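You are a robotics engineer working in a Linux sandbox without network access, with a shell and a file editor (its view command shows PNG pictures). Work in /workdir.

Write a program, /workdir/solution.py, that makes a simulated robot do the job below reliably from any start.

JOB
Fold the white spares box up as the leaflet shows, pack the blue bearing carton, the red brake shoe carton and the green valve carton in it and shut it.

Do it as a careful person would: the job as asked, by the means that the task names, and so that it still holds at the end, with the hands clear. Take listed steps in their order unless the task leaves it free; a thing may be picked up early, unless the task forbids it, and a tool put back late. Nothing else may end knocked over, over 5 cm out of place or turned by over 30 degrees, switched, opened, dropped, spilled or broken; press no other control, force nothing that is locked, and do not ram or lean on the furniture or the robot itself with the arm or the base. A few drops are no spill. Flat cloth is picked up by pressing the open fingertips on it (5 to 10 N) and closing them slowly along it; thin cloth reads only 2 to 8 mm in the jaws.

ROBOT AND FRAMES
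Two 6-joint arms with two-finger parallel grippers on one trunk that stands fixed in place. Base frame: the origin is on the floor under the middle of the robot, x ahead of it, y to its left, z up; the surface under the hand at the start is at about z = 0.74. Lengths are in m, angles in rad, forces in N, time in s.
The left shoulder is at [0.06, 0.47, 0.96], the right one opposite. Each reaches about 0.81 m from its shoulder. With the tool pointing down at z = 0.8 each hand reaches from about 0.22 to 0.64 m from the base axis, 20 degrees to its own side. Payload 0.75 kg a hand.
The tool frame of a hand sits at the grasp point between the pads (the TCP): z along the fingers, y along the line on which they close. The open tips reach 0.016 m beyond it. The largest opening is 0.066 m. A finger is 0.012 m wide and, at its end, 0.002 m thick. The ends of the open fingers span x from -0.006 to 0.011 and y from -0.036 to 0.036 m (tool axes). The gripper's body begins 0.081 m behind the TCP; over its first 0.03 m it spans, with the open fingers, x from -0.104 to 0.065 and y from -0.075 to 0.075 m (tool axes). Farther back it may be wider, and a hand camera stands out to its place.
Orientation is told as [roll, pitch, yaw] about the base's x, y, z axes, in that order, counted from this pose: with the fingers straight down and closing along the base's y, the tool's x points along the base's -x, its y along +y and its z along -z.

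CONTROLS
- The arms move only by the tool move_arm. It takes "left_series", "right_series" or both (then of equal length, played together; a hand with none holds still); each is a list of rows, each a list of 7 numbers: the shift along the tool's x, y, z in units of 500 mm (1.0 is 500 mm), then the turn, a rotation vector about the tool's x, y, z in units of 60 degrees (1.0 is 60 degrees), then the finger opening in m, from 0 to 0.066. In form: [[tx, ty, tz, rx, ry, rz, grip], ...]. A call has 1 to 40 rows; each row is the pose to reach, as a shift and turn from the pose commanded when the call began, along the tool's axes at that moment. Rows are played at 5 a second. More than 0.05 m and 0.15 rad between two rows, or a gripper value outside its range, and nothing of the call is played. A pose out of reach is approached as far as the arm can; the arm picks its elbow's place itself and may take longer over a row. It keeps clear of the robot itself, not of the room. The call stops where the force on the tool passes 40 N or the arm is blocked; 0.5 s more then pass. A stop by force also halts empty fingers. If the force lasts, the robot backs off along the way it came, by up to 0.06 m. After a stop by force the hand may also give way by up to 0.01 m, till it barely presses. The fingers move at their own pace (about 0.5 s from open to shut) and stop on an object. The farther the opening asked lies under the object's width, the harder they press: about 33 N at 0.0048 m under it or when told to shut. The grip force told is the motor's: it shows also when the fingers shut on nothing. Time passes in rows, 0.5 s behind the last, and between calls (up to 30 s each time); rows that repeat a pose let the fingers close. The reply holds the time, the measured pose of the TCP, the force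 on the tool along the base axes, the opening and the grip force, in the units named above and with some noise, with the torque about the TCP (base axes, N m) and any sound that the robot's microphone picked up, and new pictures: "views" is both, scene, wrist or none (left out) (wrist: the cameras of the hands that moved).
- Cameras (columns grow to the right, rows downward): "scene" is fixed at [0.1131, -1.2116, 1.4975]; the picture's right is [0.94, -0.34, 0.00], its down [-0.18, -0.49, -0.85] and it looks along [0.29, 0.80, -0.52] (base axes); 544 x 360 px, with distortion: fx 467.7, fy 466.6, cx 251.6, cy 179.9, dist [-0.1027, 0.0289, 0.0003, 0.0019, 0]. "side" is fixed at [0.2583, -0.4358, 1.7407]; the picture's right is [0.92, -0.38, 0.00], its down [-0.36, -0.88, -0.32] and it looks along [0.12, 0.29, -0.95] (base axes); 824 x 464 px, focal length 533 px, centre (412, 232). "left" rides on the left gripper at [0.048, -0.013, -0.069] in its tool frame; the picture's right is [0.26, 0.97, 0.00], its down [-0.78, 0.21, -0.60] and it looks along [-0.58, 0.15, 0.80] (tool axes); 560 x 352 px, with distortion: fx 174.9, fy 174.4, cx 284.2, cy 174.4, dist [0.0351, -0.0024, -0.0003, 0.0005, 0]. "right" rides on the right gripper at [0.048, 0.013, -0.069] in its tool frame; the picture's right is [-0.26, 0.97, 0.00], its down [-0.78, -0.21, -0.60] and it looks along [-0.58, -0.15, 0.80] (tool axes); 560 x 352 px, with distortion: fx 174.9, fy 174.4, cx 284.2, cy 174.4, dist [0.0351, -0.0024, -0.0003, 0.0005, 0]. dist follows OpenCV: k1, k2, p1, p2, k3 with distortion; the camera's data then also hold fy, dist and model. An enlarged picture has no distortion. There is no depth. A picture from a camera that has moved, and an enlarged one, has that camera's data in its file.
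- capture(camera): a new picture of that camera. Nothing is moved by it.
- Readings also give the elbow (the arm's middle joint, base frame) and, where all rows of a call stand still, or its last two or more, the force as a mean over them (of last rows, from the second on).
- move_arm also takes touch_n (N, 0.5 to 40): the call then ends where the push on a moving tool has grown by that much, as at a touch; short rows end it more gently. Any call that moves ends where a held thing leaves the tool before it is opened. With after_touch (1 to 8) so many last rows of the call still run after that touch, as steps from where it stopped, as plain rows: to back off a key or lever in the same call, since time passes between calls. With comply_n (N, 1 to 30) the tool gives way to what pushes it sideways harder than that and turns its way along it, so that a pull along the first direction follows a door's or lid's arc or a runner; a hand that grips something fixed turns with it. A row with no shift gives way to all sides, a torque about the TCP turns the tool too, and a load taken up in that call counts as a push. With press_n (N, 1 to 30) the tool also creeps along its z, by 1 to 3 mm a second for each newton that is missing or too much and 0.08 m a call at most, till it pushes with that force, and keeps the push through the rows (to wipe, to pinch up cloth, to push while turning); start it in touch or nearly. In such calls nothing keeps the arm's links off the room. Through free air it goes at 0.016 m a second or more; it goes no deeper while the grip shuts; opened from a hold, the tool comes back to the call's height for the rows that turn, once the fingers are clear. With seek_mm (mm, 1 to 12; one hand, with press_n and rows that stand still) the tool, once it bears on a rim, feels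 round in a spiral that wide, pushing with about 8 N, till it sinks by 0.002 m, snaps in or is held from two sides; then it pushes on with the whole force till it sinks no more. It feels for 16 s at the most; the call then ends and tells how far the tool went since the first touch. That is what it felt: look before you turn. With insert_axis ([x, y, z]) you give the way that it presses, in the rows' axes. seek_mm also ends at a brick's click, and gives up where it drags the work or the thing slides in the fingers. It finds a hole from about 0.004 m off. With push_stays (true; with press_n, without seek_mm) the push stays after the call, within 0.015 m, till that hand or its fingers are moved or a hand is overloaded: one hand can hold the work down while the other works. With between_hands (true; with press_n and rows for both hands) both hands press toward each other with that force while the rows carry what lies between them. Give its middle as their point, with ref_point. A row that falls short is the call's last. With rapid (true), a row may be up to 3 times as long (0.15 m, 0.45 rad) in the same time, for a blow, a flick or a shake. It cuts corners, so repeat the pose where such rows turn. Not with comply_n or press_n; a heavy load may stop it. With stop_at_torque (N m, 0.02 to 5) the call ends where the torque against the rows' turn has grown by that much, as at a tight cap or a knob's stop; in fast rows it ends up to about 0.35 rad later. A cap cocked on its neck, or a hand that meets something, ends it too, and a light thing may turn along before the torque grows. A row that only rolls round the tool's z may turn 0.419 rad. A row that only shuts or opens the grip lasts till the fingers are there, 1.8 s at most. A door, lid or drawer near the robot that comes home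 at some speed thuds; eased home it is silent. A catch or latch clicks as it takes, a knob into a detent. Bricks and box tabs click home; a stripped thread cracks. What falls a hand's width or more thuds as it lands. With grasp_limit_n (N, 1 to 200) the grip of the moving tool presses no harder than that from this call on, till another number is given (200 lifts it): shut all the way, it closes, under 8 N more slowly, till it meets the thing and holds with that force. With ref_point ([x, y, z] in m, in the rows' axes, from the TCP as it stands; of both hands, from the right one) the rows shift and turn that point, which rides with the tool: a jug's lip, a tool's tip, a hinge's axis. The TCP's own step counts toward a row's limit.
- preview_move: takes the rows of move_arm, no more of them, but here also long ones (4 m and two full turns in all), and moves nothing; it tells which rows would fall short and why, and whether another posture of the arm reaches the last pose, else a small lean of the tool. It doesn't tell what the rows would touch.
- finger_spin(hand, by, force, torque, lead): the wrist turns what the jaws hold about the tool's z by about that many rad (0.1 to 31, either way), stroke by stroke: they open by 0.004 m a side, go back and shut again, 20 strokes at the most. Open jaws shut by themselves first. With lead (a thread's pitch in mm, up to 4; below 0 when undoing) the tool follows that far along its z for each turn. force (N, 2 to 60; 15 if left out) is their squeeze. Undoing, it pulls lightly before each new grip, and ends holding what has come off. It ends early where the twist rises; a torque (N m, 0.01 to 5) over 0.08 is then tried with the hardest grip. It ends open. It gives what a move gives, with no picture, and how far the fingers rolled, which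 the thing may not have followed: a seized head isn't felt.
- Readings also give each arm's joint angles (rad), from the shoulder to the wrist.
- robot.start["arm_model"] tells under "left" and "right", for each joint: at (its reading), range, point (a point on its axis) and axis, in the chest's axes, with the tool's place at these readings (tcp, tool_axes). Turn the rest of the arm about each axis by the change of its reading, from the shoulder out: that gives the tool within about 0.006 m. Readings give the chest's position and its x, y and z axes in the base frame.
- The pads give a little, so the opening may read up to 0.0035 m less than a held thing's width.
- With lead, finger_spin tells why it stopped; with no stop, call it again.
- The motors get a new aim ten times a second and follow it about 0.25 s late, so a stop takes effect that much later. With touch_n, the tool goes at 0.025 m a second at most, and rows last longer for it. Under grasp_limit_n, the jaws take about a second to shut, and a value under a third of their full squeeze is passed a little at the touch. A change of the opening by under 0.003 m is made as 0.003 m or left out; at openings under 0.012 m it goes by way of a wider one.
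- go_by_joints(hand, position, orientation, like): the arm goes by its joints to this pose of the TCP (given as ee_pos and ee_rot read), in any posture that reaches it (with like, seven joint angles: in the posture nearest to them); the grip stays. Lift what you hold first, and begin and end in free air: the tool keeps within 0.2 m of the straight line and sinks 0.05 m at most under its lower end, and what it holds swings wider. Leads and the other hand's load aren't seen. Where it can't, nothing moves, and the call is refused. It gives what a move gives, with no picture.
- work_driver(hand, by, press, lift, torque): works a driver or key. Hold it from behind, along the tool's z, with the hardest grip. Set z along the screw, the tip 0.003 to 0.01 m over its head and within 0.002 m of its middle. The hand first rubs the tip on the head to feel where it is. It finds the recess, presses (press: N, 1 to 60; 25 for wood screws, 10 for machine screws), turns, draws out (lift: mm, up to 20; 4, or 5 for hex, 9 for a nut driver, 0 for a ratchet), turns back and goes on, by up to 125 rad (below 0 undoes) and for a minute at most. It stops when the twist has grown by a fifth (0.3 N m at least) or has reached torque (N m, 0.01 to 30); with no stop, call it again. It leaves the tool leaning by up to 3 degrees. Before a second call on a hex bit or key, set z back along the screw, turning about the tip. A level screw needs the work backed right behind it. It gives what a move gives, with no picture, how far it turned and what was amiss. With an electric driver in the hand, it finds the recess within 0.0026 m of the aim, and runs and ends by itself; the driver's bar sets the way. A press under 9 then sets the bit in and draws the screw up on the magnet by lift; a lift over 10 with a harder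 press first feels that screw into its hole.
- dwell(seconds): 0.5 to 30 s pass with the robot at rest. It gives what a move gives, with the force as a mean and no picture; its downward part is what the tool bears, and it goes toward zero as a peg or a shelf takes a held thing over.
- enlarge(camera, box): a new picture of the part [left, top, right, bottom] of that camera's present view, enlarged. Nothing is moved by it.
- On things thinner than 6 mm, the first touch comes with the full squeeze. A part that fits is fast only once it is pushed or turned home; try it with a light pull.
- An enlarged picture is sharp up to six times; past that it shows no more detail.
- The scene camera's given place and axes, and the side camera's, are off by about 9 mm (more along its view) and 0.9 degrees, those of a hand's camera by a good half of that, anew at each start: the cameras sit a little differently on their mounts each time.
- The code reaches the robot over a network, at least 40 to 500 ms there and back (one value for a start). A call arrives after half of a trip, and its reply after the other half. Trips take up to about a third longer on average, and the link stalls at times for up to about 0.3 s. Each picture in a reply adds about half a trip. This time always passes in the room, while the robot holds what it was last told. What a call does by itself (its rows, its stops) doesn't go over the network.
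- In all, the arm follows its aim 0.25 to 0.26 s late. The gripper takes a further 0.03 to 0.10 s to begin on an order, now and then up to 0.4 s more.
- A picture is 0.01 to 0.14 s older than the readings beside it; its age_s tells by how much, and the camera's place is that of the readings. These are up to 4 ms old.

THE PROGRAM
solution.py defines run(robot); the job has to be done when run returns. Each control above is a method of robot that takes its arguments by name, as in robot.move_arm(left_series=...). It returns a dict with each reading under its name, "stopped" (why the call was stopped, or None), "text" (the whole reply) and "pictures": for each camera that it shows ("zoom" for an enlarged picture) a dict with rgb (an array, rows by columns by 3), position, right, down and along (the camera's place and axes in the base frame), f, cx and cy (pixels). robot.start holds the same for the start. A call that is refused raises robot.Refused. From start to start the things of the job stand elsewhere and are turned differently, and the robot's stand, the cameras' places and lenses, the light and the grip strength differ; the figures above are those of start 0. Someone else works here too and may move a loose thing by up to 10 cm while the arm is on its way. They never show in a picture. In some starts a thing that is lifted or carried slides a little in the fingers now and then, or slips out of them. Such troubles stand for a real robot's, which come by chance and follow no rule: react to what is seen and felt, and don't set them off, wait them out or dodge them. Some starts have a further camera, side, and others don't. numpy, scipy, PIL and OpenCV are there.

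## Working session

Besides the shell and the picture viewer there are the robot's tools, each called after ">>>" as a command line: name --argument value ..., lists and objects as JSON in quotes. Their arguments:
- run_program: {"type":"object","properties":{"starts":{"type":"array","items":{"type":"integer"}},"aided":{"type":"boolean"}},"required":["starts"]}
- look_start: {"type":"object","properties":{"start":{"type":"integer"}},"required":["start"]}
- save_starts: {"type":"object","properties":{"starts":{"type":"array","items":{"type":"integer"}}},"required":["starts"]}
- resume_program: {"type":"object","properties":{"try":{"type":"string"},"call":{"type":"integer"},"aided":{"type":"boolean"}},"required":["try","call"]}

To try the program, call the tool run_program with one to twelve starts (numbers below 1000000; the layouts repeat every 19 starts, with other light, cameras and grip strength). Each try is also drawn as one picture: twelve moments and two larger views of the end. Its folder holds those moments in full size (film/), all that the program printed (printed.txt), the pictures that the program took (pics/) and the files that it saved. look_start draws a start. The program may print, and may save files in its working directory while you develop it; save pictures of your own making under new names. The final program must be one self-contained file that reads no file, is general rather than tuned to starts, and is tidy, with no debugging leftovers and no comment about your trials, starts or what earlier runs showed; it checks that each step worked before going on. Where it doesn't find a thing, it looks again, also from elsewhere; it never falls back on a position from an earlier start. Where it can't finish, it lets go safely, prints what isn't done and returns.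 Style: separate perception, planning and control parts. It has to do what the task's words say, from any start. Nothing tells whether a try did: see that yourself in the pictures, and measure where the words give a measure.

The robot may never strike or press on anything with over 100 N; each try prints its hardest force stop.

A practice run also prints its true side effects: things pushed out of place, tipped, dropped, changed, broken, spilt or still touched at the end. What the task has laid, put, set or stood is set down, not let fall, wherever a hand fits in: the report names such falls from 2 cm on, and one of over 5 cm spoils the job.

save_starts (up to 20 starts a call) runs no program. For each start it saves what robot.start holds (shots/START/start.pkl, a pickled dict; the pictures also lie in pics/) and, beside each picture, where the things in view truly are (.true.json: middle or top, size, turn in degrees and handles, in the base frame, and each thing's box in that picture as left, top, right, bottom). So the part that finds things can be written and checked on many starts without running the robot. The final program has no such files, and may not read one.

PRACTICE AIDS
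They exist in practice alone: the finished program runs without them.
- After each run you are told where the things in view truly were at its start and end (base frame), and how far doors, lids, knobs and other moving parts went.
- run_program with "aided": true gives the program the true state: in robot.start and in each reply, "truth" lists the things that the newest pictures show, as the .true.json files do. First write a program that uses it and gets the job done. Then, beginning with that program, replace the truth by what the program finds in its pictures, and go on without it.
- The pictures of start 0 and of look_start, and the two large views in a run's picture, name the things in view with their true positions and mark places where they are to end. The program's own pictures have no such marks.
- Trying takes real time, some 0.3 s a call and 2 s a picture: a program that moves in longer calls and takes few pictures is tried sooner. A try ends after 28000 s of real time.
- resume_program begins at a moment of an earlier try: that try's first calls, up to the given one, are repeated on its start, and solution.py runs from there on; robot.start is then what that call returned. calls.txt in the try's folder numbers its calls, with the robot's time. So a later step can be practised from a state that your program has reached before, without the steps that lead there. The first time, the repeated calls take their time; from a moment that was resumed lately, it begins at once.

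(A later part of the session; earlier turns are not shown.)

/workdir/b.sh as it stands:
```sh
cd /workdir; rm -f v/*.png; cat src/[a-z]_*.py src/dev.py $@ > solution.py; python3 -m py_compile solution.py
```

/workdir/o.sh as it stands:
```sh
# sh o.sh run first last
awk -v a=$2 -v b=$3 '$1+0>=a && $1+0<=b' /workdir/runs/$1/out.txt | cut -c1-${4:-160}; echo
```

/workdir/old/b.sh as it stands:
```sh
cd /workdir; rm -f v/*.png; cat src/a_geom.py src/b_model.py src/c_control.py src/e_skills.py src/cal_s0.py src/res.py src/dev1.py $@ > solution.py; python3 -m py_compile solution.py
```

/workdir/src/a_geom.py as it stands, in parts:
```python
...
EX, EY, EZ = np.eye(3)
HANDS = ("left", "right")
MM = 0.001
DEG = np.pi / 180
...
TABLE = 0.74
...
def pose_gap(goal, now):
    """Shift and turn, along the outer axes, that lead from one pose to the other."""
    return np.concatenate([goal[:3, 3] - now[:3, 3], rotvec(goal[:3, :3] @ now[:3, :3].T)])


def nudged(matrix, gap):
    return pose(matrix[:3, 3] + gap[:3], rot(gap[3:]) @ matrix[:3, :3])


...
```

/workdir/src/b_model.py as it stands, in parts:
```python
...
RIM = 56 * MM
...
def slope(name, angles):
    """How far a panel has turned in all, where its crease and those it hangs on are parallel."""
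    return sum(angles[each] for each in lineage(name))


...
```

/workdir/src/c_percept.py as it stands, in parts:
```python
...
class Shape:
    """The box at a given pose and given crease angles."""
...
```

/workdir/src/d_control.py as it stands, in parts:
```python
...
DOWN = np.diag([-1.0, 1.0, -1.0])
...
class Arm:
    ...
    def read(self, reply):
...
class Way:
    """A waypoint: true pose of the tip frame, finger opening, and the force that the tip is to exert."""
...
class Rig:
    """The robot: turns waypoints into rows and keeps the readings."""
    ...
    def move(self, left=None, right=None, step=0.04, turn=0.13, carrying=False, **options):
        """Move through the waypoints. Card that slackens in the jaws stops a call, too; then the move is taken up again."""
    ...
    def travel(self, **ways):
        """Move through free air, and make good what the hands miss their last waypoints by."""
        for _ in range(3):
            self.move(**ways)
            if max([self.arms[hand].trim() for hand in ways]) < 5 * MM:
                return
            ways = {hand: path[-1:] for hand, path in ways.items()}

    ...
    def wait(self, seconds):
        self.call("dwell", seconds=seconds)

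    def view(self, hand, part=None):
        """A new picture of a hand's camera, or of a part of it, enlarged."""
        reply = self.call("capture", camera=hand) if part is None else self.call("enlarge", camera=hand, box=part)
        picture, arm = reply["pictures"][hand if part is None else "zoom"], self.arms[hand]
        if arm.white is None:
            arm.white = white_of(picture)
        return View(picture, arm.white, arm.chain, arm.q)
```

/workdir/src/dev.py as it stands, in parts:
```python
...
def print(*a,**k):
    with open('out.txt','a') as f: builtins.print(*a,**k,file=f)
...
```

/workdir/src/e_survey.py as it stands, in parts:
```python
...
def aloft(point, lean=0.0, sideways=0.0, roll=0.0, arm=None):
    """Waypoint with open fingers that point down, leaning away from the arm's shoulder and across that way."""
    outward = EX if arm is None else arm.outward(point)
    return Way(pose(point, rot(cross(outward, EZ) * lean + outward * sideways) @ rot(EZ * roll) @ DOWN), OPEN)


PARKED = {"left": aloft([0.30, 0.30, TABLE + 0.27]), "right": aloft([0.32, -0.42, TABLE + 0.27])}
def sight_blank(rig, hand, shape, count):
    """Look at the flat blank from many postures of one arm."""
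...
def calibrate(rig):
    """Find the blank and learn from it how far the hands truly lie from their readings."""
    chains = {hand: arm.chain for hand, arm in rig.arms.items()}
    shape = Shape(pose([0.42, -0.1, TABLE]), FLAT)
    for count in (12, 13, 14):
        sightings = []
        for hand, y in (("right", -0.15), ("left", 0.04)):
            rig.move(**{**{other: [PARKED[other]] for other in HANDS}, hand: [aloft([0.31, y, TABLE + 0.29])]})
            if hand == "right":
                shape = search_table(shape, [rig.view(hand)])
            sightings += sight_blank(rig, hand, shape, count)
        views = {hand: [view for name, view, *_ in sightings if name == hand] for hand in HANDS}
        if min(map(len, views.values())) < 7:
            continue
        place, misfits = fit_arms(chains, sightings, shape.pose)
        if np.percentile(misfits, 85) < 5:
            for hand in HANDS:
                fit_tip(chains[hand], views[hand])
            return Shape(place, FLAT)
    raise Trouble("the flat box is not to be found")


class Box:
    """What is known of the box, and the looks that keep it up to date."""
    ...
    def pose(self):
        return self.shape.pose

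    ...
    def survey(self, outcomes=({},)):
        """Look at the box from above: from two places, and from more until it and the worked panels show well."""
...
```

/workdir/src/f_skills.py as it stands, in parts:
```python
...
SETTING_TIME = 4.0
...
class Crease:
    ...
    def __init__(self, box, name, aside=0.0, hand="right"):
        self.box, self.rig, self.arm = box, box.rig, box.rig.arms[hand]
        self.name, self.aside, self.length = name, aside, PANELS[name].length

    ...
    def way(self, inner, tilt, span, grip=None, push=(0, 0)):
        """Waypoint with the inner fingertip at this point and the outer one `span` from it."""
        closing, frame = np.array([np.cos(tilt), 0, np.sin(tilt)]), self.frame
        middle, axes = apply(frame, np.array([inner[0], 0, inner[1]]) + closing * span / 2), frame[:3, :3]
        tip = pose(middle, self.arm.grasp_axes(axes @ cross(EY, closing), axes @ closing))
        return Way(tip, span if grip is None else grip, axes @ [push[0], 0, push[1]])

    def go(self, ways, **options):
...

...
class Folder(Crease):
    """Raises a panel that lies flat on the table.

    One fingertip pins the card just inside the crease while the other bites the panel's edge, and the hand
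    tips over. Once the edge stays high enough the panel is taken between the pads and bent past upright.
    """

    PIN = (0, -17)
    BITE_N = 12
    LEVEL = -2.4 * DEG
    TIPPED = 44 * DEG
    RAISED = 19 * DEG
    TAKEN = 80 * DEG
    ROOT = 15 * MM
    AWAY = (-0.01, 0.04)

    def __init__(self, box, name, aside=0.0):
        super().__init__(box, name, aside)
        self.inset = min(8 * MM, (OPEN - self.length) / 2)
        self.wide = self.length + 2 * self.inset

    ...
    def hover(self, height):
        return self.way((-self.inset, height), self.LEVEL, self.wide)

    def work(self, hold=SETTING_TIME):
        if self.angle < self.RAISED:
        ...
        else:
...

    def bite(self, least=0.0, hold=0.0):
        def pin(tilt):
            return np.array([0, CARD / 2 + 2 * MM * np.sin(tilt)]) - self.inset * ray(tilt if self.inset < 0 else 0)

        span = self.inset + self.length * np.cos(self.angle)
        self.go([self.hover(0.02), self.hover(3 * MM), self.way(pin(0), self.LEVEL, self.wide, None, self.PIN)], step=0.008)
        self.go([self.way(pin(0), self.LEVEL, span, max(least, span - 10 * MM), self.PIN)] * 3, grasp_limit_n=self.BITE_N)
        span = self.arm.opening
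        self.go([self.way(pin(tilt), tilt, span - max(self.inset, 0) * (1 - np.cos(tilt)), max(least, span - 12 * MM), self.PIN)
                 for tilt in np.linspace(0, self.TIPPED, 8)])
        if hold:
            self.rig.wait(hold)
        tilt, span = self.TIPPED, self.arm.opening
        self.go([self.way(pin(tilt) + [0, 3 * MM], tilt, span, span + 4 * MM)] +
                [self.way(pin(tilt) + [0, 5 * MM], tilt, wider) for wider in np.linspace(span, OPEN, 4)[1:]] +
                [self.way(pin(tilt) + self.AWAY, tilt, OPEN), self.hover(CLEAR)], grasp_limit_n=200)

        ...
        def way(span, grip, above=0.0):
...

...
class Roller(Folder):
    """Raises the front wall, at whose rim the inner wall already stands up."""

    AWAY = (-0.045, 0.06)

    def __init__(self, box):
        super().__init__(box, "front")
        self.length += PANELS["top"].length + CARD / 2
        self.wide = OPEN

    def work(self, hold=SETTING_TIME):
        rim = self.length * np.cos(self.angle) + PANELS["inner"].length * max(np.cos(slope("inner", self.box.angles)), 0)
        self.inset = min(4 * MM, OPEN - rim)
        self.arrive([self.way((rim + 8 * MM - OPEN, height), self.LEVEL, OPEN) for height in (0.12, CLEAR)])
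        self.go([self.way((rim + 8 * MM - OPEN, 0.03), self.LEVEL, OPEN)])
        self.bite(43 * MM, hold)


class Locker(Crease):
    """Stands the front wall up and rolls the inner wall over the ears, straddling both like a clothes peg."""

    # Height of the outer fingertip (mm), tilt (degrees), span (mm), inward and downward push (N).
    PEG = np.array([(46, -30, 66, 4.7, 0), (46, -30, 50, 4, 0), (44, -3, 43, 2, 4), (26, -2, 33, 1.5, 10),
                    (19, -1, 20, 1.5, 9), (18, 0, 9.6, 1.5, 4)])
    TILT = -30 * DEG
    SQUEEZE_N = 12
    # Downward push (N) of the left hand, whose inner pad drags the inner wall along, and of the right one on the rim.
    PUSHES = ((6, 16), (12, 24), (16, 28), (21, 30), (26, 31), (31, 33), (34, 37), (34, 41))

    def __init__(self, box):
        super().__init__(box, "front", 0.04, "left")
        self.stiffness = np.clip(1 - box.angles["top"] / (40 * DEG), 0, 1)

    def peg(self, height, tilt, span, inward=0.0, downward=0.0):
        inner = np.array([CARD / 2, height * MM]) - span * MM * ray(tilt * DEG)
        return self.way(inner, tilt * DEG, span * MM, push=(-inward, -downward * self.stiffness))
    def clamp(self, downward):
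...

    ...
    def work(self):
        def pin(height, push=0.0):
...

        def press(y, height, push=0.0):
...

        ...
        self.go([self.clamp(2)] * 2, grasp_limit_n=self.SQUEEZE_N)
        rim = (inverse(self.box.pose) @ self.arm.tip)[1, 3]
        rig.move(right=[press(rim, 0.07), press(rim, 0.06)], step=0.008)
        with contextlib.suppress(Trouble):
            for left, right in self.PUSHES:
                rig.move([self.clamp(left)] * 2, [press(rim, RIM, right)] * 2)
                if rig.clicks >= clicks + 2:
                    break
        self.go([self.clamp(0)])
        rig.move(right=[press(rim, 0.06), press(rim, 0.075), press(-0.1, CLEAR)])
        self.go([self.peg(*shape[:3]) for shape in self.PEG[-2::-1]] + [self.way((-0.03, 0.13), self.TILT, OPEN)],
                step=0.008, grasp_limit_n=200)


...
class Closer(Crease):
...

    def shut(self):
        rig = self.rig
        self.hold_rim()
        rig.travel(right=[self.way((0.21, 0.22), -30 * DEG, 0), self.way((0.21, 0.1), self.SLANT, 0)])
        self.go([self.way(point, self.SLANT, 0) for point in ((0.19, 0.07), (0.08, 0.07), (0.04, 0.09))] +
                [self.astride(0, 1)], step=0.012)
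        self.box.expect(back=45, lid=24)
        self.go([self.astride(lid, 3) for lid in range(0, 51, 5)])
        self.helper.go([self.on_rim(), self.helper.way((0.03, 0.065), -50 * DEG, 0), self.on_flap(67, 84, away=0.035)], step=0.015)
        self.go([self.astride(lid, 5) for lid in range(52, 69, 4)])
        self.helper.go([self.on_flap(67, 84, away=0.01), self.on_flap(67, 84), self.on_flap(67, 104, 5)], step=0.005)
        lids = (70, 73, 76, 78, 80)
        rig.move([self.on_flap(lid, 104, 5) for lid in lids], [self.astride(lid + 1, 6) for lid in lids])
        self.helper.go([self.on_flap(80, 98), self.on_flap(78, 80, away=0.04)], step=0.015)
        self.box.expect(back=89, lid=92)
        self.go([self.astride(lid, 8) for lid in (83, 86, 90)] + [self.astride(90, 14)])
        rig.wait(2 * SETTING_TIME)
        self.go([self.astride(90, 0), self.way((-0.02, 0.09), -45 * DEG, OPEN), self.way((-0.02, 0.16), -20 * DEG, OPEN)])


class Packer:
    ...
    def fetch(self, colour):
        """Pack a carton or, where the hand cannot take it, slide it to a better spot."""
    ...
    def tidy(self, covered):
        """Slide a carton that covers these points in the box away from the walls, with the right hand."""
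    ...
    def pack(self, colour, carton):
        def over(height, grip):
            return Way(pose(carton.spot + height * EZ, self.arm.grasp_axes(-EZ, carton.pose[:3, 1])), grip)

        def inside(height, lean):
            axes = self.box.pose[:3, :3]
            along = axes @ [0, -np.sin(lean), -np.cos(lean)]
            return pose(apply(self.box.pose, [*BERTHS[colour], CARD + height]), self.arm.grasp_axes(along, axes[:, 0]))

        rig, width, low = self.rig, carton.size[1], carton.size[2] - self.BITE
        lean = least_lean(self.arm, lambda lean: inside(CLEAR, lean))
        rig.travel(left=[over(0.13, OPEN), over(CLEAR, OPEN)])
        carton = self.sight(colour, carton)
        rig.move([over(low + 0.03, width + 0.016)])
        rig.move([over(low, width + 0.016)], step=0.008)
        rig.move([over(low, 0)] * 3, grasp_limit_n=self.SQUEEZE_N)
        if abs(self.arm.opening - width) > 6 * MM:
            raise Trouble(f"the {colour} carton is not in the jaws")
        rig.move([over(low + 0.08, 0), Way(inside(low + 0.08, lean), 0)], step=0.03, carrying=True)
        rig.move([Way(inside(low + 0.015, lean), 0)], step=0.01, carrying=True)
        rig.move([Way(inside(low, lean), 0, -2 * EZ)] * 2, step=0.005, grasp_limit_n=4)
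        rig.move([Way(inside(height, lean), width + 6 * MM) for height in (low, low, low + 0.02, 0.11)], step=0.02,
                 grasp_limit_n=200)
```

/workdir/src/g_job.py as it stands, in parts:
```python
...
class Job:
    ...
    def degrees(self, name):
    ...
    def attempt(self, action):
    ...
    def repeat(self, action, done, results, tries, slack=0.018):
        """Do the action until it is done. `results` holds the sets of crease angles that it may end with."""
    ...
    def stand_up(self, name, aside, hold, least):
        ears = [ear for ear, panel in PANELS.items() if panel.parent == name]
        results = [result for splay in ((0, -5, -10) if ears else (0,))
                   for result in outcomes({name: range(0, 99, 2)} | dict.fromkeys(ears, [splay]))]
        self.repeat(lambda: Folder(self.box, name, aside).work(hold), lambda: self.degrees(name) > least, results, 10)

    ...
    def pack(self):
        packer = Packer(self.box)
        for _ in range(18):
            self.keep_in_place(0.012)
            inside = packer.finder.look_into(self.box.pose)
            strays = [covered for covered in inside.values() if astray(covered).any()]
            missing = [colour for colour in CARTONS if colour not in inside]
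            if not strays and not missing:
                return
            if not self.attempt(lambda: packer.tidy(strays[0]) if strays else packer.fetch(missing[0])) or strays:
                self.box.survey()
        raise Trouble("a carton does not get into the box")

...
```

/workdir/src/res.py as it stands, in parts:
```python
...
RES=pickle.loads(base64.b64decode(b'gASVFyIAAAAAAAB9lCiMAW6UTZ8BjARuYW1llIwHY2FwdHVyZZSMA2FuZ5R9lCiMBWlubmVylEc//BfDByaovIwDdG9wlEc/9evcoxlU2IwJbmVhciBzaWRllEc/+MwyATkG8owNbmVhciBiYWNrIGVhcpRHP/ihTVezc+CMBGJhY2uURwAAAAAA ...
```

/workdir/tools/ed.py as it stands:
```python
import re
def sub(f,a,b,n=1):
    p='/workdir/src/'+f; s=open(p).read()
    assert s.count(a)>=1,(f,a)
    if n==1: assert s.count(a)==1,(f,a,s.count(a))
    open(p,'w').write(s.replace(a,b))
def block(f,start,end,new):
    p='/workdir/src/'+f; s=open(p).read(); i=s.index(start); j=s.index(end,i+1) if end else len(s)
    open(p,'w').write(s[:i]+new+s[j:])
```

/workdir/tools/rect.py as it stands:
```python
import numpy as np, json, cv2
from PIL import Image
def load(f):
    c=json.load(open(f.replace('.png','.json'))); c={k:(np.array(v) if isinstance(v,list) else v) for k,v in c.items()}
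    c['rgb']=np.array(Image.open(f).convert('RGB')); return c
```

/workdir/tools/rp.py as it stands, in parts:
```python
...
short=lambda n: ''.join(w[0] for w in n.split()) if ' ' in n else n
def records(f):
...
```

```bash
cd /workdir && grep BITE runs/054_start28/out.txt | tr '\n' ';'; echo; for s in 23 28 35; do sh o.sh 054_start$s 53 76 170 | grep -v "LOOK False"; done; sh o.sh 054_start32 53 84 170| grep -v "LOOK False"
```

```text
73  BITE ns 0 -1.2 18 16;83  BITE ns 0 -2.4 12 16;102  BITE ns 1 -1.2 8 16;112  BITE ns 1 -3.8 8 16;131  BITE ns 1 -1.2 18 16;141  BITE ns 1 -1.2 12 22;160  BITE ns 1 -1.2 18 22;170  BITE ns 1 -2.4 8 16;180  BITE ns 1 -1.2 8 16;199  BITE ns 2 -2.4 12 22;
54 t76 r(-1 -58 45) e(-1 2 1) g0.0/21
56 t79 r(-1 -62 2) e(-1 -2 0) g0.0/21
57 t81 r(-20 -219 3) e(-2 2 1) g0.0/21 box 0.402 -0.183 10.2
58 t83 r(-18 -222 85) e(0 -1 1) g0.0/21 box 0.402 -0.185 10.2
62  LOOK True 282/289 err(-0.6 -1.3 0.2)
63 t94 r(0 -59 46) e(0 1 2) g0.0/21
65 t97 r(-1 -60 2) e(-1 0 1) g0.0/21
66 t98 r(-10 -104 3) e(-2 2 1) g0.0/21 box 0.404 -0.219 9.6
67 t100 r(-9 -106 83) e(-0 -0 -1) g0.0/22 box 0.404 -0.221 9.5
71  LOOK True 292/299 err(-0.4 -1.3 0.0)
72 t109 l(-1 167 44) e(-1 1 -2) g0.0/22 r(-0 -109 43) e(-0 1 -1) g0.0/20
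74 t112 l(1 166 3) e(1 -0 0) g0.0/21 r(-1 -110 2) e(-1 -1 1) g0.0/20
75 t113 l(28 149 3) e(-6 -3 1) g0.0/21 r(-14 -124 2) e(-3 -4 1) g0.0/20 box 0.411 -0.235 3.2
76 t115 l(39 153 84) e(4 1 -1) g0.0/22 r(-12 -122 84) e(-0 -2 0) g0.0/20

54 t74 r(-1 -56 43) e(-1 4 -1) g0.0/26
56 t76 r(-2 -63 3) e(-2 -3 1) g0.0/26
57 t78 r(22 -175 3) e(-2 -5 1) g0.0/26 box 0.424 -0.196 -12.3
58 t80 r(25 -170 86) e(0 -0 2) g0.0/26
62  LOOK True 317/319 err(-0.0 -0.5 0.3)
63 t92 l(2 167 43) e(2 1 -2) g0.0/26 r(0 -110 45) e(0 -0 1) g0.0/26
65 t94 l(-1 166 3) e(-1 0 1) g0.0/25 r(-2 -112 1) e(-2 -2 0) g0.0/25
66 t96 l(-40 130 4) e(2 7 1) g0.0/26 r(15 -153 1) e(-1 -6 1) g0.0/25 box 0.411 -0.226 -4.5
67 t98 l(-45 124 83) e(-3 1 -2) g0.0/26 r(16 -148 86) e(-0 -1 2) g0.0/26
71  LOOK True 284/291 err(0.2 -0.4 0.2)
72 t107 r(-129 -32 49) e(-1 -2 -1) g65.8/0
73  BITE ns 0 -1.2 18 16
74 t111 r(-128 -33 -0) e(-0 -3 -2) g65.8/0
75 t112 r(-127 -33 -0) e(-3 -3 -2) g50.4/5
76 t114 r(-112 -30 14) e(-0 -0 -7) g37.0/0 box 0.416 -0.225 -3.4

54 t75 r(-3 -59 46) e(-3 1 1) g0.0/14
56 t78 r(4 -58 3) e(4 2 1) g0.0/15
57 t80 r(32 -182 4) e(-2 4 2) g0.0/15 box 0.411 -0.193 -12.0
58 t82 r(37 -185 84) e(3 1 -0) g0.0/15 box 0.411 -0.195 -12.0
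62  LOOK True 263/269 err(-0.0 -0.7 0.1)
63 t94 l(-1 165 46) e(-1 -1 0) g0.0/16 r(-1 -109 43) e(-1 1 -0) g0.0/17
65 t96 l(2 167 4) e(2 1 1) g0.0/17 r(-1 -109 2) e(-1 1 1) g0.0/17
66 t98 l(-22 134 5) e(14 12 2) g0.0/16 r(20 -148 2) e(-0 0 1) g0.0/17 box 0.405 -0.224 -4.9
67 t100 l(-34 124 83) e(2 2 -3) g0.0/17 r(21 -147 85) e(1 1 2) g0.0/16 box 0.403 -0.226 -4.9
71  LOOK True 280/288 err(0.0 -0.4 0.1)
72 t110 l(-0 169 41) e(-0 3 -4) g0.0/16 r(1 -108 41) e(1 2 -2) g0.0/15
74 t113 l(3 166 4) e(3 0 1) g0.0/15 r(-1 -110 2) e(-1 0 1) g0.0/15
75 t114 l(-8 162 5) e(8 5 2) g0.0/16 r(6 -113 2) e(-1 4 1) g0.0/15 box 0.405 -0.230 -2.8
76 t116 l(-12 155 84) e(4 -2 -1) g0.0/15 r(11 -118 85) e(4 -0 1) g0.0/15

54 t69 r(23 -43 86) e(23 17 42) g0.0/20 F31
55 t70 r(19 -51 67) e(19 9 23) g0.0/0 STOP stopped in row 2 (right hand): the force on the tool passed its limit at 40 N (the readings are from after the
56 t71 r(20 -50 68) e(0 1 1) g11.8/0
57 t73 r(13 -67 138) e(-1 2 5) g24.1/0
58 t75 r(4 -95 204) e(-1 1 5) g35.9/0
59 t76 l(17 -12 126) e(3 -1 9) g65.9/0
60 t78 l(8 15 195) e(0 1 7) g65.9/0
64  LOOK True 218/223 err(0.6 -0.9 -0.1)
65 t86 r(1 -59 45) e(1 1 1) g0.0/19
67 t89 r(-0 -60 3) e(-0 0 1) g0.0/19
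68 t92 r(118 -259 3) e(-3 2 2) g0.0/20 box 0.434 -0.174 -24.9
69 t94 r(120 -258 85) e(-1 3 0) g0.0/19
73  LOOK True 270/271 err(-0.7 -0.5 -0.1)
74 t104 l(1 165 49) e(1 -1 3) g0.0/20 r(0 -108 43) e(0 2 -0) g0.0/20
76 t107 l(2 166 4) e(2 -0 1) g0.0/20 r(-0 -111 2) e(-0 -1 1) g0.0/21
77 t109 l(-60 98 4) e(7 12 2) g0.0/21 r(50 -165 2) e(-0 -2 1) g0.0/20 box 0.416 -0.219 -8.5
78 t111 l(-64 85 87) e(2 -1 2) g0.0/20 r(50 -162 83) e(-1 2 -0) g0.0/20
82  LOOK True 261/267 err(-1.3 -0.9 -0.1)
83 t121 l(2 164 47) e(2 -2 2) g0.0/20 r(-1 -110 43) e(-1 -0 -0) g0.0/20
```

```bash
cd /workdir && cat > /tmp/t3.py <<'E'
exec(open('/workdir/tools/rp.py').read())
for d in ('runs/054_start31','runs/054_start27','runs/054_start36','runs/054_start33','runs/054_start34'):
    L=records(d+'/log.pkl')
    print(d[-2:],' '.join('%.0f:%.1f/%.1f'%(l['reply'].get('time',0),l['ang']['lid']/DEG,l['ang']['flap']/DEG) for l in L[-10:] if 'time' in l['reply']))
E
python3 /tmp/t3.py; sh o.sh 054_start31 554 572 150; ls runs/054_start31/film | tail -4
```

```text
31 1143:66.8/104.6 1145:83.9/99.9 1147:85.8/92.2 1148:93.9/87.2 1157:93.8/87.2 1159:90.9/88.7 1162:90.9/88.7 1166:90.9/88.7
27 1152:67.1/104.7 1154:83.5/101.5 1156:85.6/91.9 1158:94.5/86.8 1166:94.5/86.8 1169:92.1/87.7 1171:92.1/87.7 1175:92.1/87.7
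36 1334:66.3/104.7 1336:83.8/106.3 1338:85.4/92.4 1340:94.3/86.9 1348:94.3/86.9 1351:91.7/87.9 1354:91.7/87.9 1358:91.7/87.9
33 1206:65.4/102.3 1208:82.2/102.4 1209:83.5/92.7 1211:94.4/86.3 1219:94.4/86.3 1222:93.7/86.1 1225:93.7/86.1 1228:93.7/86.1
34 1214:65.8/106.6 1216:83.5/109.0 1218:85.1/92.1 1220:94.7/86.7 1228:94.7/86.7 1231:94.6/86.6 1234:94.6/86.6 1238:94.6/86.6
554  LOOK True 389/400 err(1.2 1.3 -0.1) top 84/79 back 38/39
555 t1121 l(1 95 84) e(1 -0 0) g7.8/0
557 t1124 l(1 80 50) e(1 0 -4) g9.0/4
558 t1128 r(0 -290 101) e(0 2 -0) g0.0/24
559 t1133 r(-1 -82 99) e(-1 1 -1) g0.0/24 back 89 lid 4
560 t1136 r(-1 -64 63) e(-1 5 0) g60.6/2 back 90 lid 49
561 t1139 l(1 100 114) e(1 -0 -1) g0.0/25 top 79
562 t1140 r(-1 -58 48) e(-1 5 -1) g64.8/2 lid 67
563 t1143 l(-2 61 96) e(-2 -2 1) g0.0/26 flap 105
564 t1145 l(-6 66 62) e(-6 -3 0) g0.0/25 r(-1 -59 36) e(-1 2 -3) g65.0/2 back 88 lid 84 flap 100
565 t1147 l(-1 114 83) e(-1 0 -1) g0.0/26 lid 86 flap 92
566 t1148 r(0 -58 27) e(0 2 -5) g65.8/5 lid 94 flap 87
567 t1157 green [0.365, -0.128, 0.752] 101.0
568 t1159 r(-0 -93 148) e(-0 -0 -2) g64.4/0 lid 91 flap 89
569 t1162 ns 90 nw 88
571 t1166 box 0.379 -0.084 11.0
572  LOOK True 318/322 err(1.9 1.0 0.0) top 84/79 back 87/88 lid 93/91

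08_733s.png
09_860s.png
10_1010s.png
11_1166s.png
```

View /workdir/runs/054_start31/film.png

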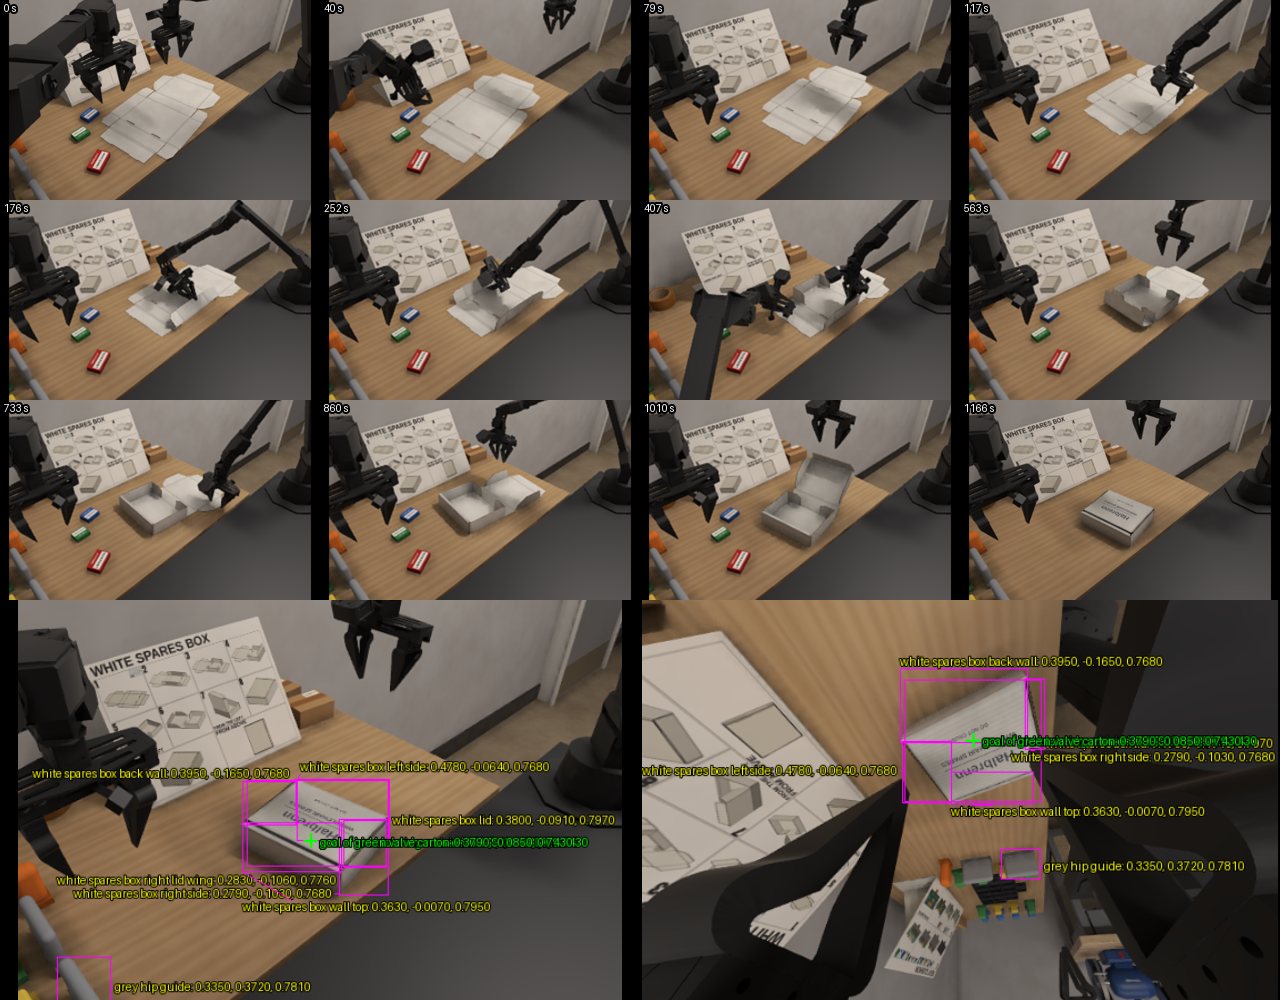

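```bash
cd /workdir && cat > /tmp/x.py <<'E'
def run(robot):
    rig=Rig(robot); box=Box(rig,Shape(*RES['box']))
    def R(y,h,p=0): return Way(box.pose @ pose([0, y, h], DOWN), 0, -EZ * p)
    def say(t): print(t,*['%s %.1f'%(k,rig.ang[k]/DEG) for k in('back','lid','flap','near wing','far wing')])
    rig.travel(right=[R(.04,.13),R(.04,.09)]); rig.view('right')
    for y,p,t in ((.04,5,1),(.04,10,8),(.04,10,30),(-.03,14,8)):
        rig.move(right=[R(y,.065),R(y,.052),R(y,.05,p),R(y,.05,p)],step=.008); rig.wait(t); say('pressed')
        rig.move(right=[R(y,.05),R(y,.08)],step=.004); say('free'); rig.wait(30); say('later')
E
python3 tools/res.py runs/054_start31 572 shut; sh b.sh src/res.py /tmp/x.py
```

```text
(no output)
```

>>> resume_program --try "054_start31" --call 572 --aided true

```text
start 31: the program ran to its end; ended at 1363 s after 18 calls; force stops 1, the hardest at 40 N; side effects: none; picture: runs/056_start31/film.png
truly, at the start (base frame, m): white spares box middle [0.399, -0.092, 0.741], turned -170.0 degrees; blue bearing carton middle [0.573, 0.081, 0.749], turned -76.0 degrees; white spares box inside top [0.399, -0.094, 0.743], turned -170.0 degrees; red brake shoe carton middle [0.368, 0.18, 0.749], turned -60.0 degrees; green valve carton middle [0.508, 0.16, 0.749], turned 95.0 degrees; white spares box back wall middle [0.417, -0.199, 0.741], turned to -0.0 degrees (shut 90.0, open 0.0); white spares box right back ear middle [0.291, -0.22, 0.741], turned to 0.0 degrees (shut 90.0, open 0.0); white spares box right side middle [0.273, -0.114, 0.741], turned to 0.0 degrees (shut 90.0, open 0.0); white spares box lid middle [0.435, -0.3, 0.741], turned to 0.0 degrees (shut 90.0, open 0.0); white spares box inner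 wall middle [0.37, 0.073, 0.741], turned to -0.0 degrees (shut 90.0, open 0.0); white spares box left back ear middle [0.543, -0.176, 0.741], turned to 0.0 degrees (shut 90.0, open 0.0); white spares box left side middle [0.525, -0.07, 0.741], turned to 0.0 degrees (shut 90.0, open 0.0); white spares box front wall middle [0.38, 0.014, 0.741], turned to -0.0 degrees (shut 90.0, open 0.0); white spares box wall top middle [0.375, 0.044, 0.741], turned to -0.0 degrees (shut 90.0, open 0.0); white spares box right lid wing middle [0.32, -0.324, 0.741], turned to 0.0 degrees (shut 90.0, open 0.0); white spares box right front ear middle [0.254, -0.008, 0.741], turned to -0.0 degrees (shut 90.0, open 0.0)
truly, at the end (base frame, m): white spares box middle [0.379, -0.084, 0.741], turned -169.0 degrees; blue bearing carton middle [0.341, -0.061, 0.752], turned -79.0 degrees; white spares box inside top [0.379, -0.086, 0.743], turned -169.0 degrees; red brake shoe carton middle [0.409, -0.06, 0.752], turned -79.0 degrees; green valve carton middle [0.365, -0.129, 0.752], turned 101.0 degrees; white spares box lid middle [0.38, -0.091, 0.791], turned to 94.6 degrees (shut 90.0, open 0.0); white spares box back wall middle [0.395, -0.165, 0.768], turned to 87.8 degrees (shut 90.0, open 0.0); white spares box left back ear middle [0.465, -0.147, 0.768], turned to 89.5 degrees (shut 90.0, open 0.0); white spares box right back ear middle [0.323, -0.175, 0.768], turned to 89.5 degrees (shut 90.0, open 0.0); white spares box wall top middle [0.363, -0.007, 0.795], turned to 78.5 degrees (shut 90.0, open 0.0); white spares box left lid wing middle [0.475, -0.07, 0.771], turned to 88.1 degrees (shut 90.0, open 0.0); white spares box left side middle [0.478, -0.064, 0.768], turned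 to 89.7 degrees (shut 90.0, open 0.0); white spares box lid flap middle [0.365, -0.016, 0.766], turned to 86.8 degrees (shut 90.0, open 0.0); white spares box right lid wing middle [0.284, -0.108, 0.771], turned to 88.1 degrees (shut 90.0, open 0.0); white spares box inner wall middle [0.364, -0.011, 0.77], turned to 100.6 degrees (shut 90.0, open 0.0); white spares box right side middle [0.279, -0.104, 0.768], turned to 89.7 degrees (shut 90.0, open 0.0)
truly, parts that move: white spares box back wall turns from 90 (shut) to 0 (open) degrees: -0 at the start, -0.7 to 90.5 on the way, 87.8 at the end; white spares box right back ear turns from 90 (shut) to 0 (open) degrees: 0 at the start, -18.4 to 153.7 on the way, 89.5 at the end; white spares box right side turns from 90 (shut) to 0 (open) degrees: 0 at the start, 0 to 144.3 on the way, 89.7 at the end; white spares box lid turns from 90 (shut) to 0 (open) degrees: 0 at the start, -0.2 to 94.7 on the way, 94.6 at the end; white spares box inner wall turns from 90 (shut) to 0 (open) degrees: -0 at the start, -0 to 137.1 on the way, 100.6 at the end; white spares box left back ear turns from 90 (shut) to 0 (open) degrees: 0 at the start, -18.5 to 154.8 on the way, 89.5 at the end; white spares box left side turns from 90 (shut) to 0 (open) degrees: 0 at the start, 0 to 144.3 on the way, 89.7 at the end; white spares box front wall turns from 90 (shut) to 0 (open) degrees: -0 at the start, -2.1 to 90.7 on the way, 89.6 at the end
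```

```bash
cd /workdir && grep -E "^(pressed|free|later)" runs/056*/out.txt | cut -c1-170; cat > /tmp/t3.py <<'E'
exec(open('/workdir/tools/rp.py').read())
for d in sorted(glob.glob('runs/054*')):
    L=records(d+'/log.pkl')
    if len(L)>400: print(d[-2:],*['%s %.1f'%(short(k),L[-19]['ang'][k]/DEG) for k in('back','lid','flap','near wing','far wing','near side','far side')],'-> %.1f'%(L[-1]['ang']['lid']/DEG),'%.1f'%(L[-1]['ang']['flap']/DEG))
E
python3 /tmp/t3.py
```

```text
pressed back 87.5 lid 94.6 flap 87.0 near wing 88.1 far wing 88.1
free back 87.5 lid 91.6 flap 88.1 near wing 88.0 far wing 88.0
later back 87.5 lid 91.6 flap 88.1 near wing 88.0 far wing 88.0
pressed back 87.5 lid 94.7 flap 87.0 near wing 88.1 far wing 88.1
free back 87.5 lid 93.9 flap 86.8 near wing 88.0 far wing 88.0
later back 87.5 lid 93.9 flap 86.8 near wing 88.0 far wing 88.0
pressed back 87.5 lid 94.7 flap 86.8 near wing 88.1 far wing 88.1
free back 87.5 lid 91.4 flap 88.2 near wing 88.0 far wing 88.0
later back 87.5 lid 91.4 flap 88.2 near wing 88.0 far wing 88.0
pressed back 87.8 lid 94.7 flap 87.2 near wing 88.1 far wing 88.1
free back 87.8 lid 94.6 flap 86.8 near wing 88.1 far wing 88.1
later back 87.8 lid 94.6 flap 86.8 near wing 88.1 far wing 88.1
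19 back 39.4 lid -0.4 flap 84.1 nw 86.6 fw 86.8 ns 88.8 fs 88.8 -> 94.7 85.2
21 back 39.3 lid -0.2 flap 83.5 nw 86.8 fw 85.9 ns 88.7 fs 88.7 -> 94.6 85.2
23 back 38.3 lid -0.3 flap 86.0 nw 87.1 fw 86.8 ns 88.8 fs 88.8 -> 94.6 86.1
27 back 39.4 lid -0.4 flap 86.4 nw 85.6 fw 86.0 ns 88.8 fs 88.8 -> 92.1 87.7
29 back 35.7 lid -0.5 flap 86.9 nw 86.1 fw 87.3 ns 88.7 fs 88.7 -> 94.6 87.0
31 back 38.6 lid -0.2 flap 86.7 nw 86.6 fw 86.8 ns 88.8 fs 88.8 -> 90.9 88.7
32 back 38.9 lid -0.4 flap 84.9 nw 85.4 fw 86.6 ns 88.7 fs 88.7 -> 94.3 85.5
33 back 38.0 lid -0.3 flap 85.9 nw 86.5 fw 86.1 ns 88.8 fs 88.8 -> 93.7 86.1
34 back 37.7 lid -0.4 flap 86.4 nw 84.7 fw 86.7 ns 88.8 fs 88.8 -> 94.6 86.6
35 back 39.5 lid -0.3 flap 85.2 nw 86.9 fw 86.3 ns 88.7 fs 88.7 -> 93.6 86.2
36 back 36.5 lid -0.5 flap 86.7 nw 86.8 fw 86.5 ns 88.8 fs 89.1 -> 91.7 87.9
```

```bash
cd /workdir && cat > /tmp/e.py <<'E'
exec(open('/workdir/tools/ed.py').read())
f='f_skills.py'
sub(f,'''    PIN = (0, -17)
    BITE_N = 12
    LEVEL = -2.4 * DEG
''','''    PIN_N = 22
    BITE_N = 12
    # Tilts that put one fingertip on the card and the other on the table, tried in turn.
    LEVELS = (-3.1 * DEG, -2.3 * DEG, -3.9 * DEG)
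''')
sub(f,'''    def __init__(self, box, name, aside=0.0):
        super().__init__(box, name, aside)
''','''    def __init__(self, box, name, aside=0.0, level=LEVELS[1]):
        super().__init__(box, name, aside)
        self.level = level
''')
sub(f,'self.LEVEL,','self.level,',0)
block(f,'        span = self.inset + self.length * np.cos(self.angle)','        if hold:','''        def push(tilt):
            return 0, 12 * np.sin(tilt) - self.PIN_N

        span = self.inset + self.length * np.cos(self.angle)
        self.go([self.hover(0.02), self.hover(3 * MM), self.way(pin(0), self.level, self.wide, None, push(0))], step=0.008)
        self.go([self.way(pin(0), self.level, span, max(least, span - 10 * MM), push(0))] * 3, grasp_limit_n=self.BITE_N)
        span = self.arm.opening
        self.go([self.way(pin(tilt), tilt, span - max(self.inset, 0) * (1 - np.cos(tilt)), max(least, span - 12 * MM), push(tilt))
                 for tilt in np.linspace(0, self.TIPPED, 8)])
''')
sub(f,'return 0, 12 * np.sin(tilt) - self.PIN_N','return 0, -np.interp(tilt, (0, self.TIPPED), self.PIN_N)')
sub(f,'PIN_N = 22','PIN_N = (22, 14)')
sub(f,'''    AWAY = (-0.045, 0.06)
''','''    PIN_N = (17, 17)
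    AWAY = (-0.045, 0.06)
''')
sub(f,'''        self.go([self.clamp(0)])
''','''        self.go([self.clamp(0)] + [Way(self.clamp(0).tip, 0.02)] * 2)
        with contextlib.suppress(Trouble):
            rig.move(right=[press(rim, RIM, self.SEAT_N)] * 6)
''')
sub(f,'''    SQUEEZE_N = 12
    # Downward''','''    SQUEEZE_N = 12
    SEAT_N = 33
    # Downward''')
sub(f,'''    def shut(self):
        rig = self.rig
''','''    def shut(self):
        def on_lid(height, push=0.0):
            return self.way((-0.05, height), 0.0, 0, push=(0, -push))

        if slope("lid", self.box.angles) < 170 * DEG:
            self.tuck_in()
        self.rig.travel(right=[on_lid(0.14), on_lid(0.09)])
        self.go([on_lid(0.065), on_lid(0.052), on_lid(0.05, 14)], step=0.008)
        self.rig.wait(SETTING_TIME)
        self.go([on_lid(0.05), on_lid(0.08)], step=0.005)

    def tuck_in(self):
        """Swing the lid over, and guide its flap in behind the front wall."""
        rig = self.rig
''')
sub(f,'''        rig.move([over(low + 0.08, 0), Way(inside(low + 0.08, lean), 0)], step=0.03, carrying=True)
''','''        lifted, arrival = over(low + 0.04, 0).tip, inside(low + 0.075, lean)
        gap = pose_gap(arrival, lifted) * [1, 1, 0, 1, 1, 1]
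        before = nudged(lifted, gap * max(0, 1 - 0.23 / np.linalg.norm(gap[:2])))
        rig.move([Way(tip, 0) for tip in (lifted, before, pose(0.04 * EZ) @ before, arrival)], step=0.03, carrying=True)
''')
sub('e_survey.py','''            sightings += sight_blank(rig, hand, shape, count)
''','''            sightings += sight_blank(rig, hand, shape, count)
            rig.move(**{hand: [above, PARKED[hand]]})
''')
sub('e_survey.py','''            rig.move(**{**{other: [PARKED[other]] for other in HANDS}, hand: [aloft([0.31, y, TABLE + 0.29])]})
''','''            above = aloft([0.31, y, TABLE + 0.29])
            rig.move(**{**{other: [PARKED[other]] for other in HANDS}, hand: [above]})
''')
f='g_job.py'
sub(f,'''        self.repeat(lambda: Folder(self.box, name, aside).work(hold), lambda: self.degrees(name) > least, results, 10)''','''        levels = itertools.cycle(Folder.LEVELS)
        self.repeat(lambda: Folder(self.box, name, aside, next(levels)).work(hold),
                    lambda: self.degrees(name) > least, results, 16)''')
sub(f,'''        for _ in range(18):
''','''        for turn in range(18):
''')
sub(f,'''            if not self.attempt(lambda: packer.tidy(strays[0]) if strays else packer.fetch(missing[0])) or strays:
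                self.box.survey()
''','''            if strays:
                self.attempt(lambda: packer.tidy(strays[0]))
            elif self.attempt(lambda: packer.fetch(missing[turn // 4 % len(missing)])):
                continue
            self.box.survey()
''')
E
python3 /tmp/e.py; python3 tools/mock.py 0 13 3; sh o.sh 054_start21 464 496 150; sh o.sh 054_start21 526 552 150
```

```text
The box is folded, packed and shut.
0 mock ok 745 258
The box is folded, packed and shut.
13 mock ok 712 244
The box is folded, packed and shut.
3 mock ok 733 253
464 t970 r(-122 -227 -0) e(-2 -1 -2) g60.0/0
465 t972 r(-119 -227 0) e(-4 -1 -1) g47.1/12
466 t974 r(-107 -222 17) e(-2 4 -3) g41.7/15 F28 box 0.445 -0.112 -6.5 nw 49
467 t978 r(-119 -224 101) e(1 2 1) g60.0/0 box 0.447 -0.111 -6.0 nw 20
471  LOOK True 363/370 err(1.2 1.0 -0.5) top 83/78 nw 20/20
472 t988 r(-131 -226 52) e(1 -0 4) g66.0/0
474 t990 r(-122 -222 7) e(2 4 2) g38.1/0
475 t991 r(-121 -221 8) e(-18 5 -24) g19.4/24 box 0.451 -0.111 -6.0 nw 24 STOP stopped in row 3 (right hand): the force on the tool passed its limit a
476 t992 r(-121 -220 8) e(-0 1 -0) g29.8/0 nw 21
477 t994 r(-130 -222 76) e(-0 -1 -1) g41.7/0
478 t996 r(-157 -243 132) e(-3 -3 -3) g53.7/0
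479 t997 r(-158 -243 130) e(-2 1 -2) g65.6/0
480 t999 r(-167 -244 199) e(-0 -1 -1) g65.6/0
484  LOOK True 351/358 err(0.7 1.1 -0.1) top 83/78 nw 21/21
485 t1008 r(-133 -228 48) e(-2 -2 -1) g65.6/0
487 t1011 r(-123 -224 6) e(1 2 1) g38.8/0
488 t1013 r(-100 -223 32) e(2 3 2) g2.2/24 box 0.456 -0.112 -6.3 nw 77
489 t1014 r(-100 -222 33) e(2 4 2) g2.0/24
490 t1017 r(-73 -225 18) e(-0 1 1) g2.0/24 box 0.451 -0.113 -5.7 nw 146
492 t1030 r(-98 -226 98) e(3 0 -3) g39.9/0 nw 87
496  LOOK True 365/369 err(1.0 0.9 -0.2) top 83/78 nw 87/87

528  LOOK True 393/397 err(1.6 0.9 -0.5) top 84/78 fw 87/86
529 t1113 r(-23 -310 51) e(-3 0 1) g61.0/0
530  BITE flap 0 -2.4 12 16
531 t1116 r(-24 -309 -1) e(-4 1 -2) g61.0/0
532 t1117 r(-24 -306 -0) e(-4 0 -2) g53.4/12
533 t1120 r(-18 -299 17) e(2 -1 -5) g40.1/0 box 0.449 -0.108 -7.5 flap 20 STOP stopped in row 8 (right hand): the held thing left the tool; the comman
534 t1121 l(-202 389 269) e(1 -1 -1) g66.0/0 r(-18 -299 17) e(2 -1 -5) g40.8/0 STOP stopped in row 1 (right hand): the held thing left the tool; the c
535 t1122 l(-202 391 271) e(1 1 1) g66.0/0 r(-18 -298 16) e(2 -0 -6) g39.8/0
536 t1126 r(-20 -310 99) e(-0 -0 -1) g61.0/0 box 0.450 -0.105 -8.0
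540  LOOK True 358/364 err(1.3 0.9 -0.2) top 84/78 flap 19/20
541 t1136 r(-21 -311 51) e(-1 -1 1) g61.0/0
542  BITE flap 19 -3.8 12 22
543 t1140 r(-22 -309 -0) e(-2 1 -1) g60.4/0 F23
544 t1141 r(-21 -315 -1) e(-1 -10 -2) g46.6/11 F36 box 0.450 -0.109 -8.0
545 t1144 r(-18 -306 15) e(2 -10 -4) g38.2/12 F41 flap 68
546 t1148 r(-19 -309 98) e(1 1 -2) g60.9/0 box 0.455 -0.095 -8.0 flap 33
550  LOOK True 347/351 err(1.3 0.7 -0.3) top 84/78 flap 34/33
551 t1157 r(-106 -12 76) e(-2 -2 -5) g65.8/0
```

```bash
cd /workdir && cat > src/x.py <<'E'
_bite=Folder.bite
def bite(s,*a):
    if type(s) is Folder: print(s.rig.n,' BITE',short(s.name),'%.0f %.1f'%(s.angle/DEG,s.level/DEG))
    _bite(s,*a)
Folder.bite=bite
E
sh b.sh src/x.py; cat > s.sh <<'E'
python3 tools/sum.py runs/$1* | sed -E 's/,(ffe|inn|fs|nfe|fbe|nbe|fw)[0-9/]+//g; s/(raise_|_front)//g; s/ m\b//g; s/The box is folded, packed and shut./OK/' | tr -d '\n' | sed -E "s/[0-9]{3}_start/\n/g; s/  */ /g"; echo
E
```

```text
(no output)
```

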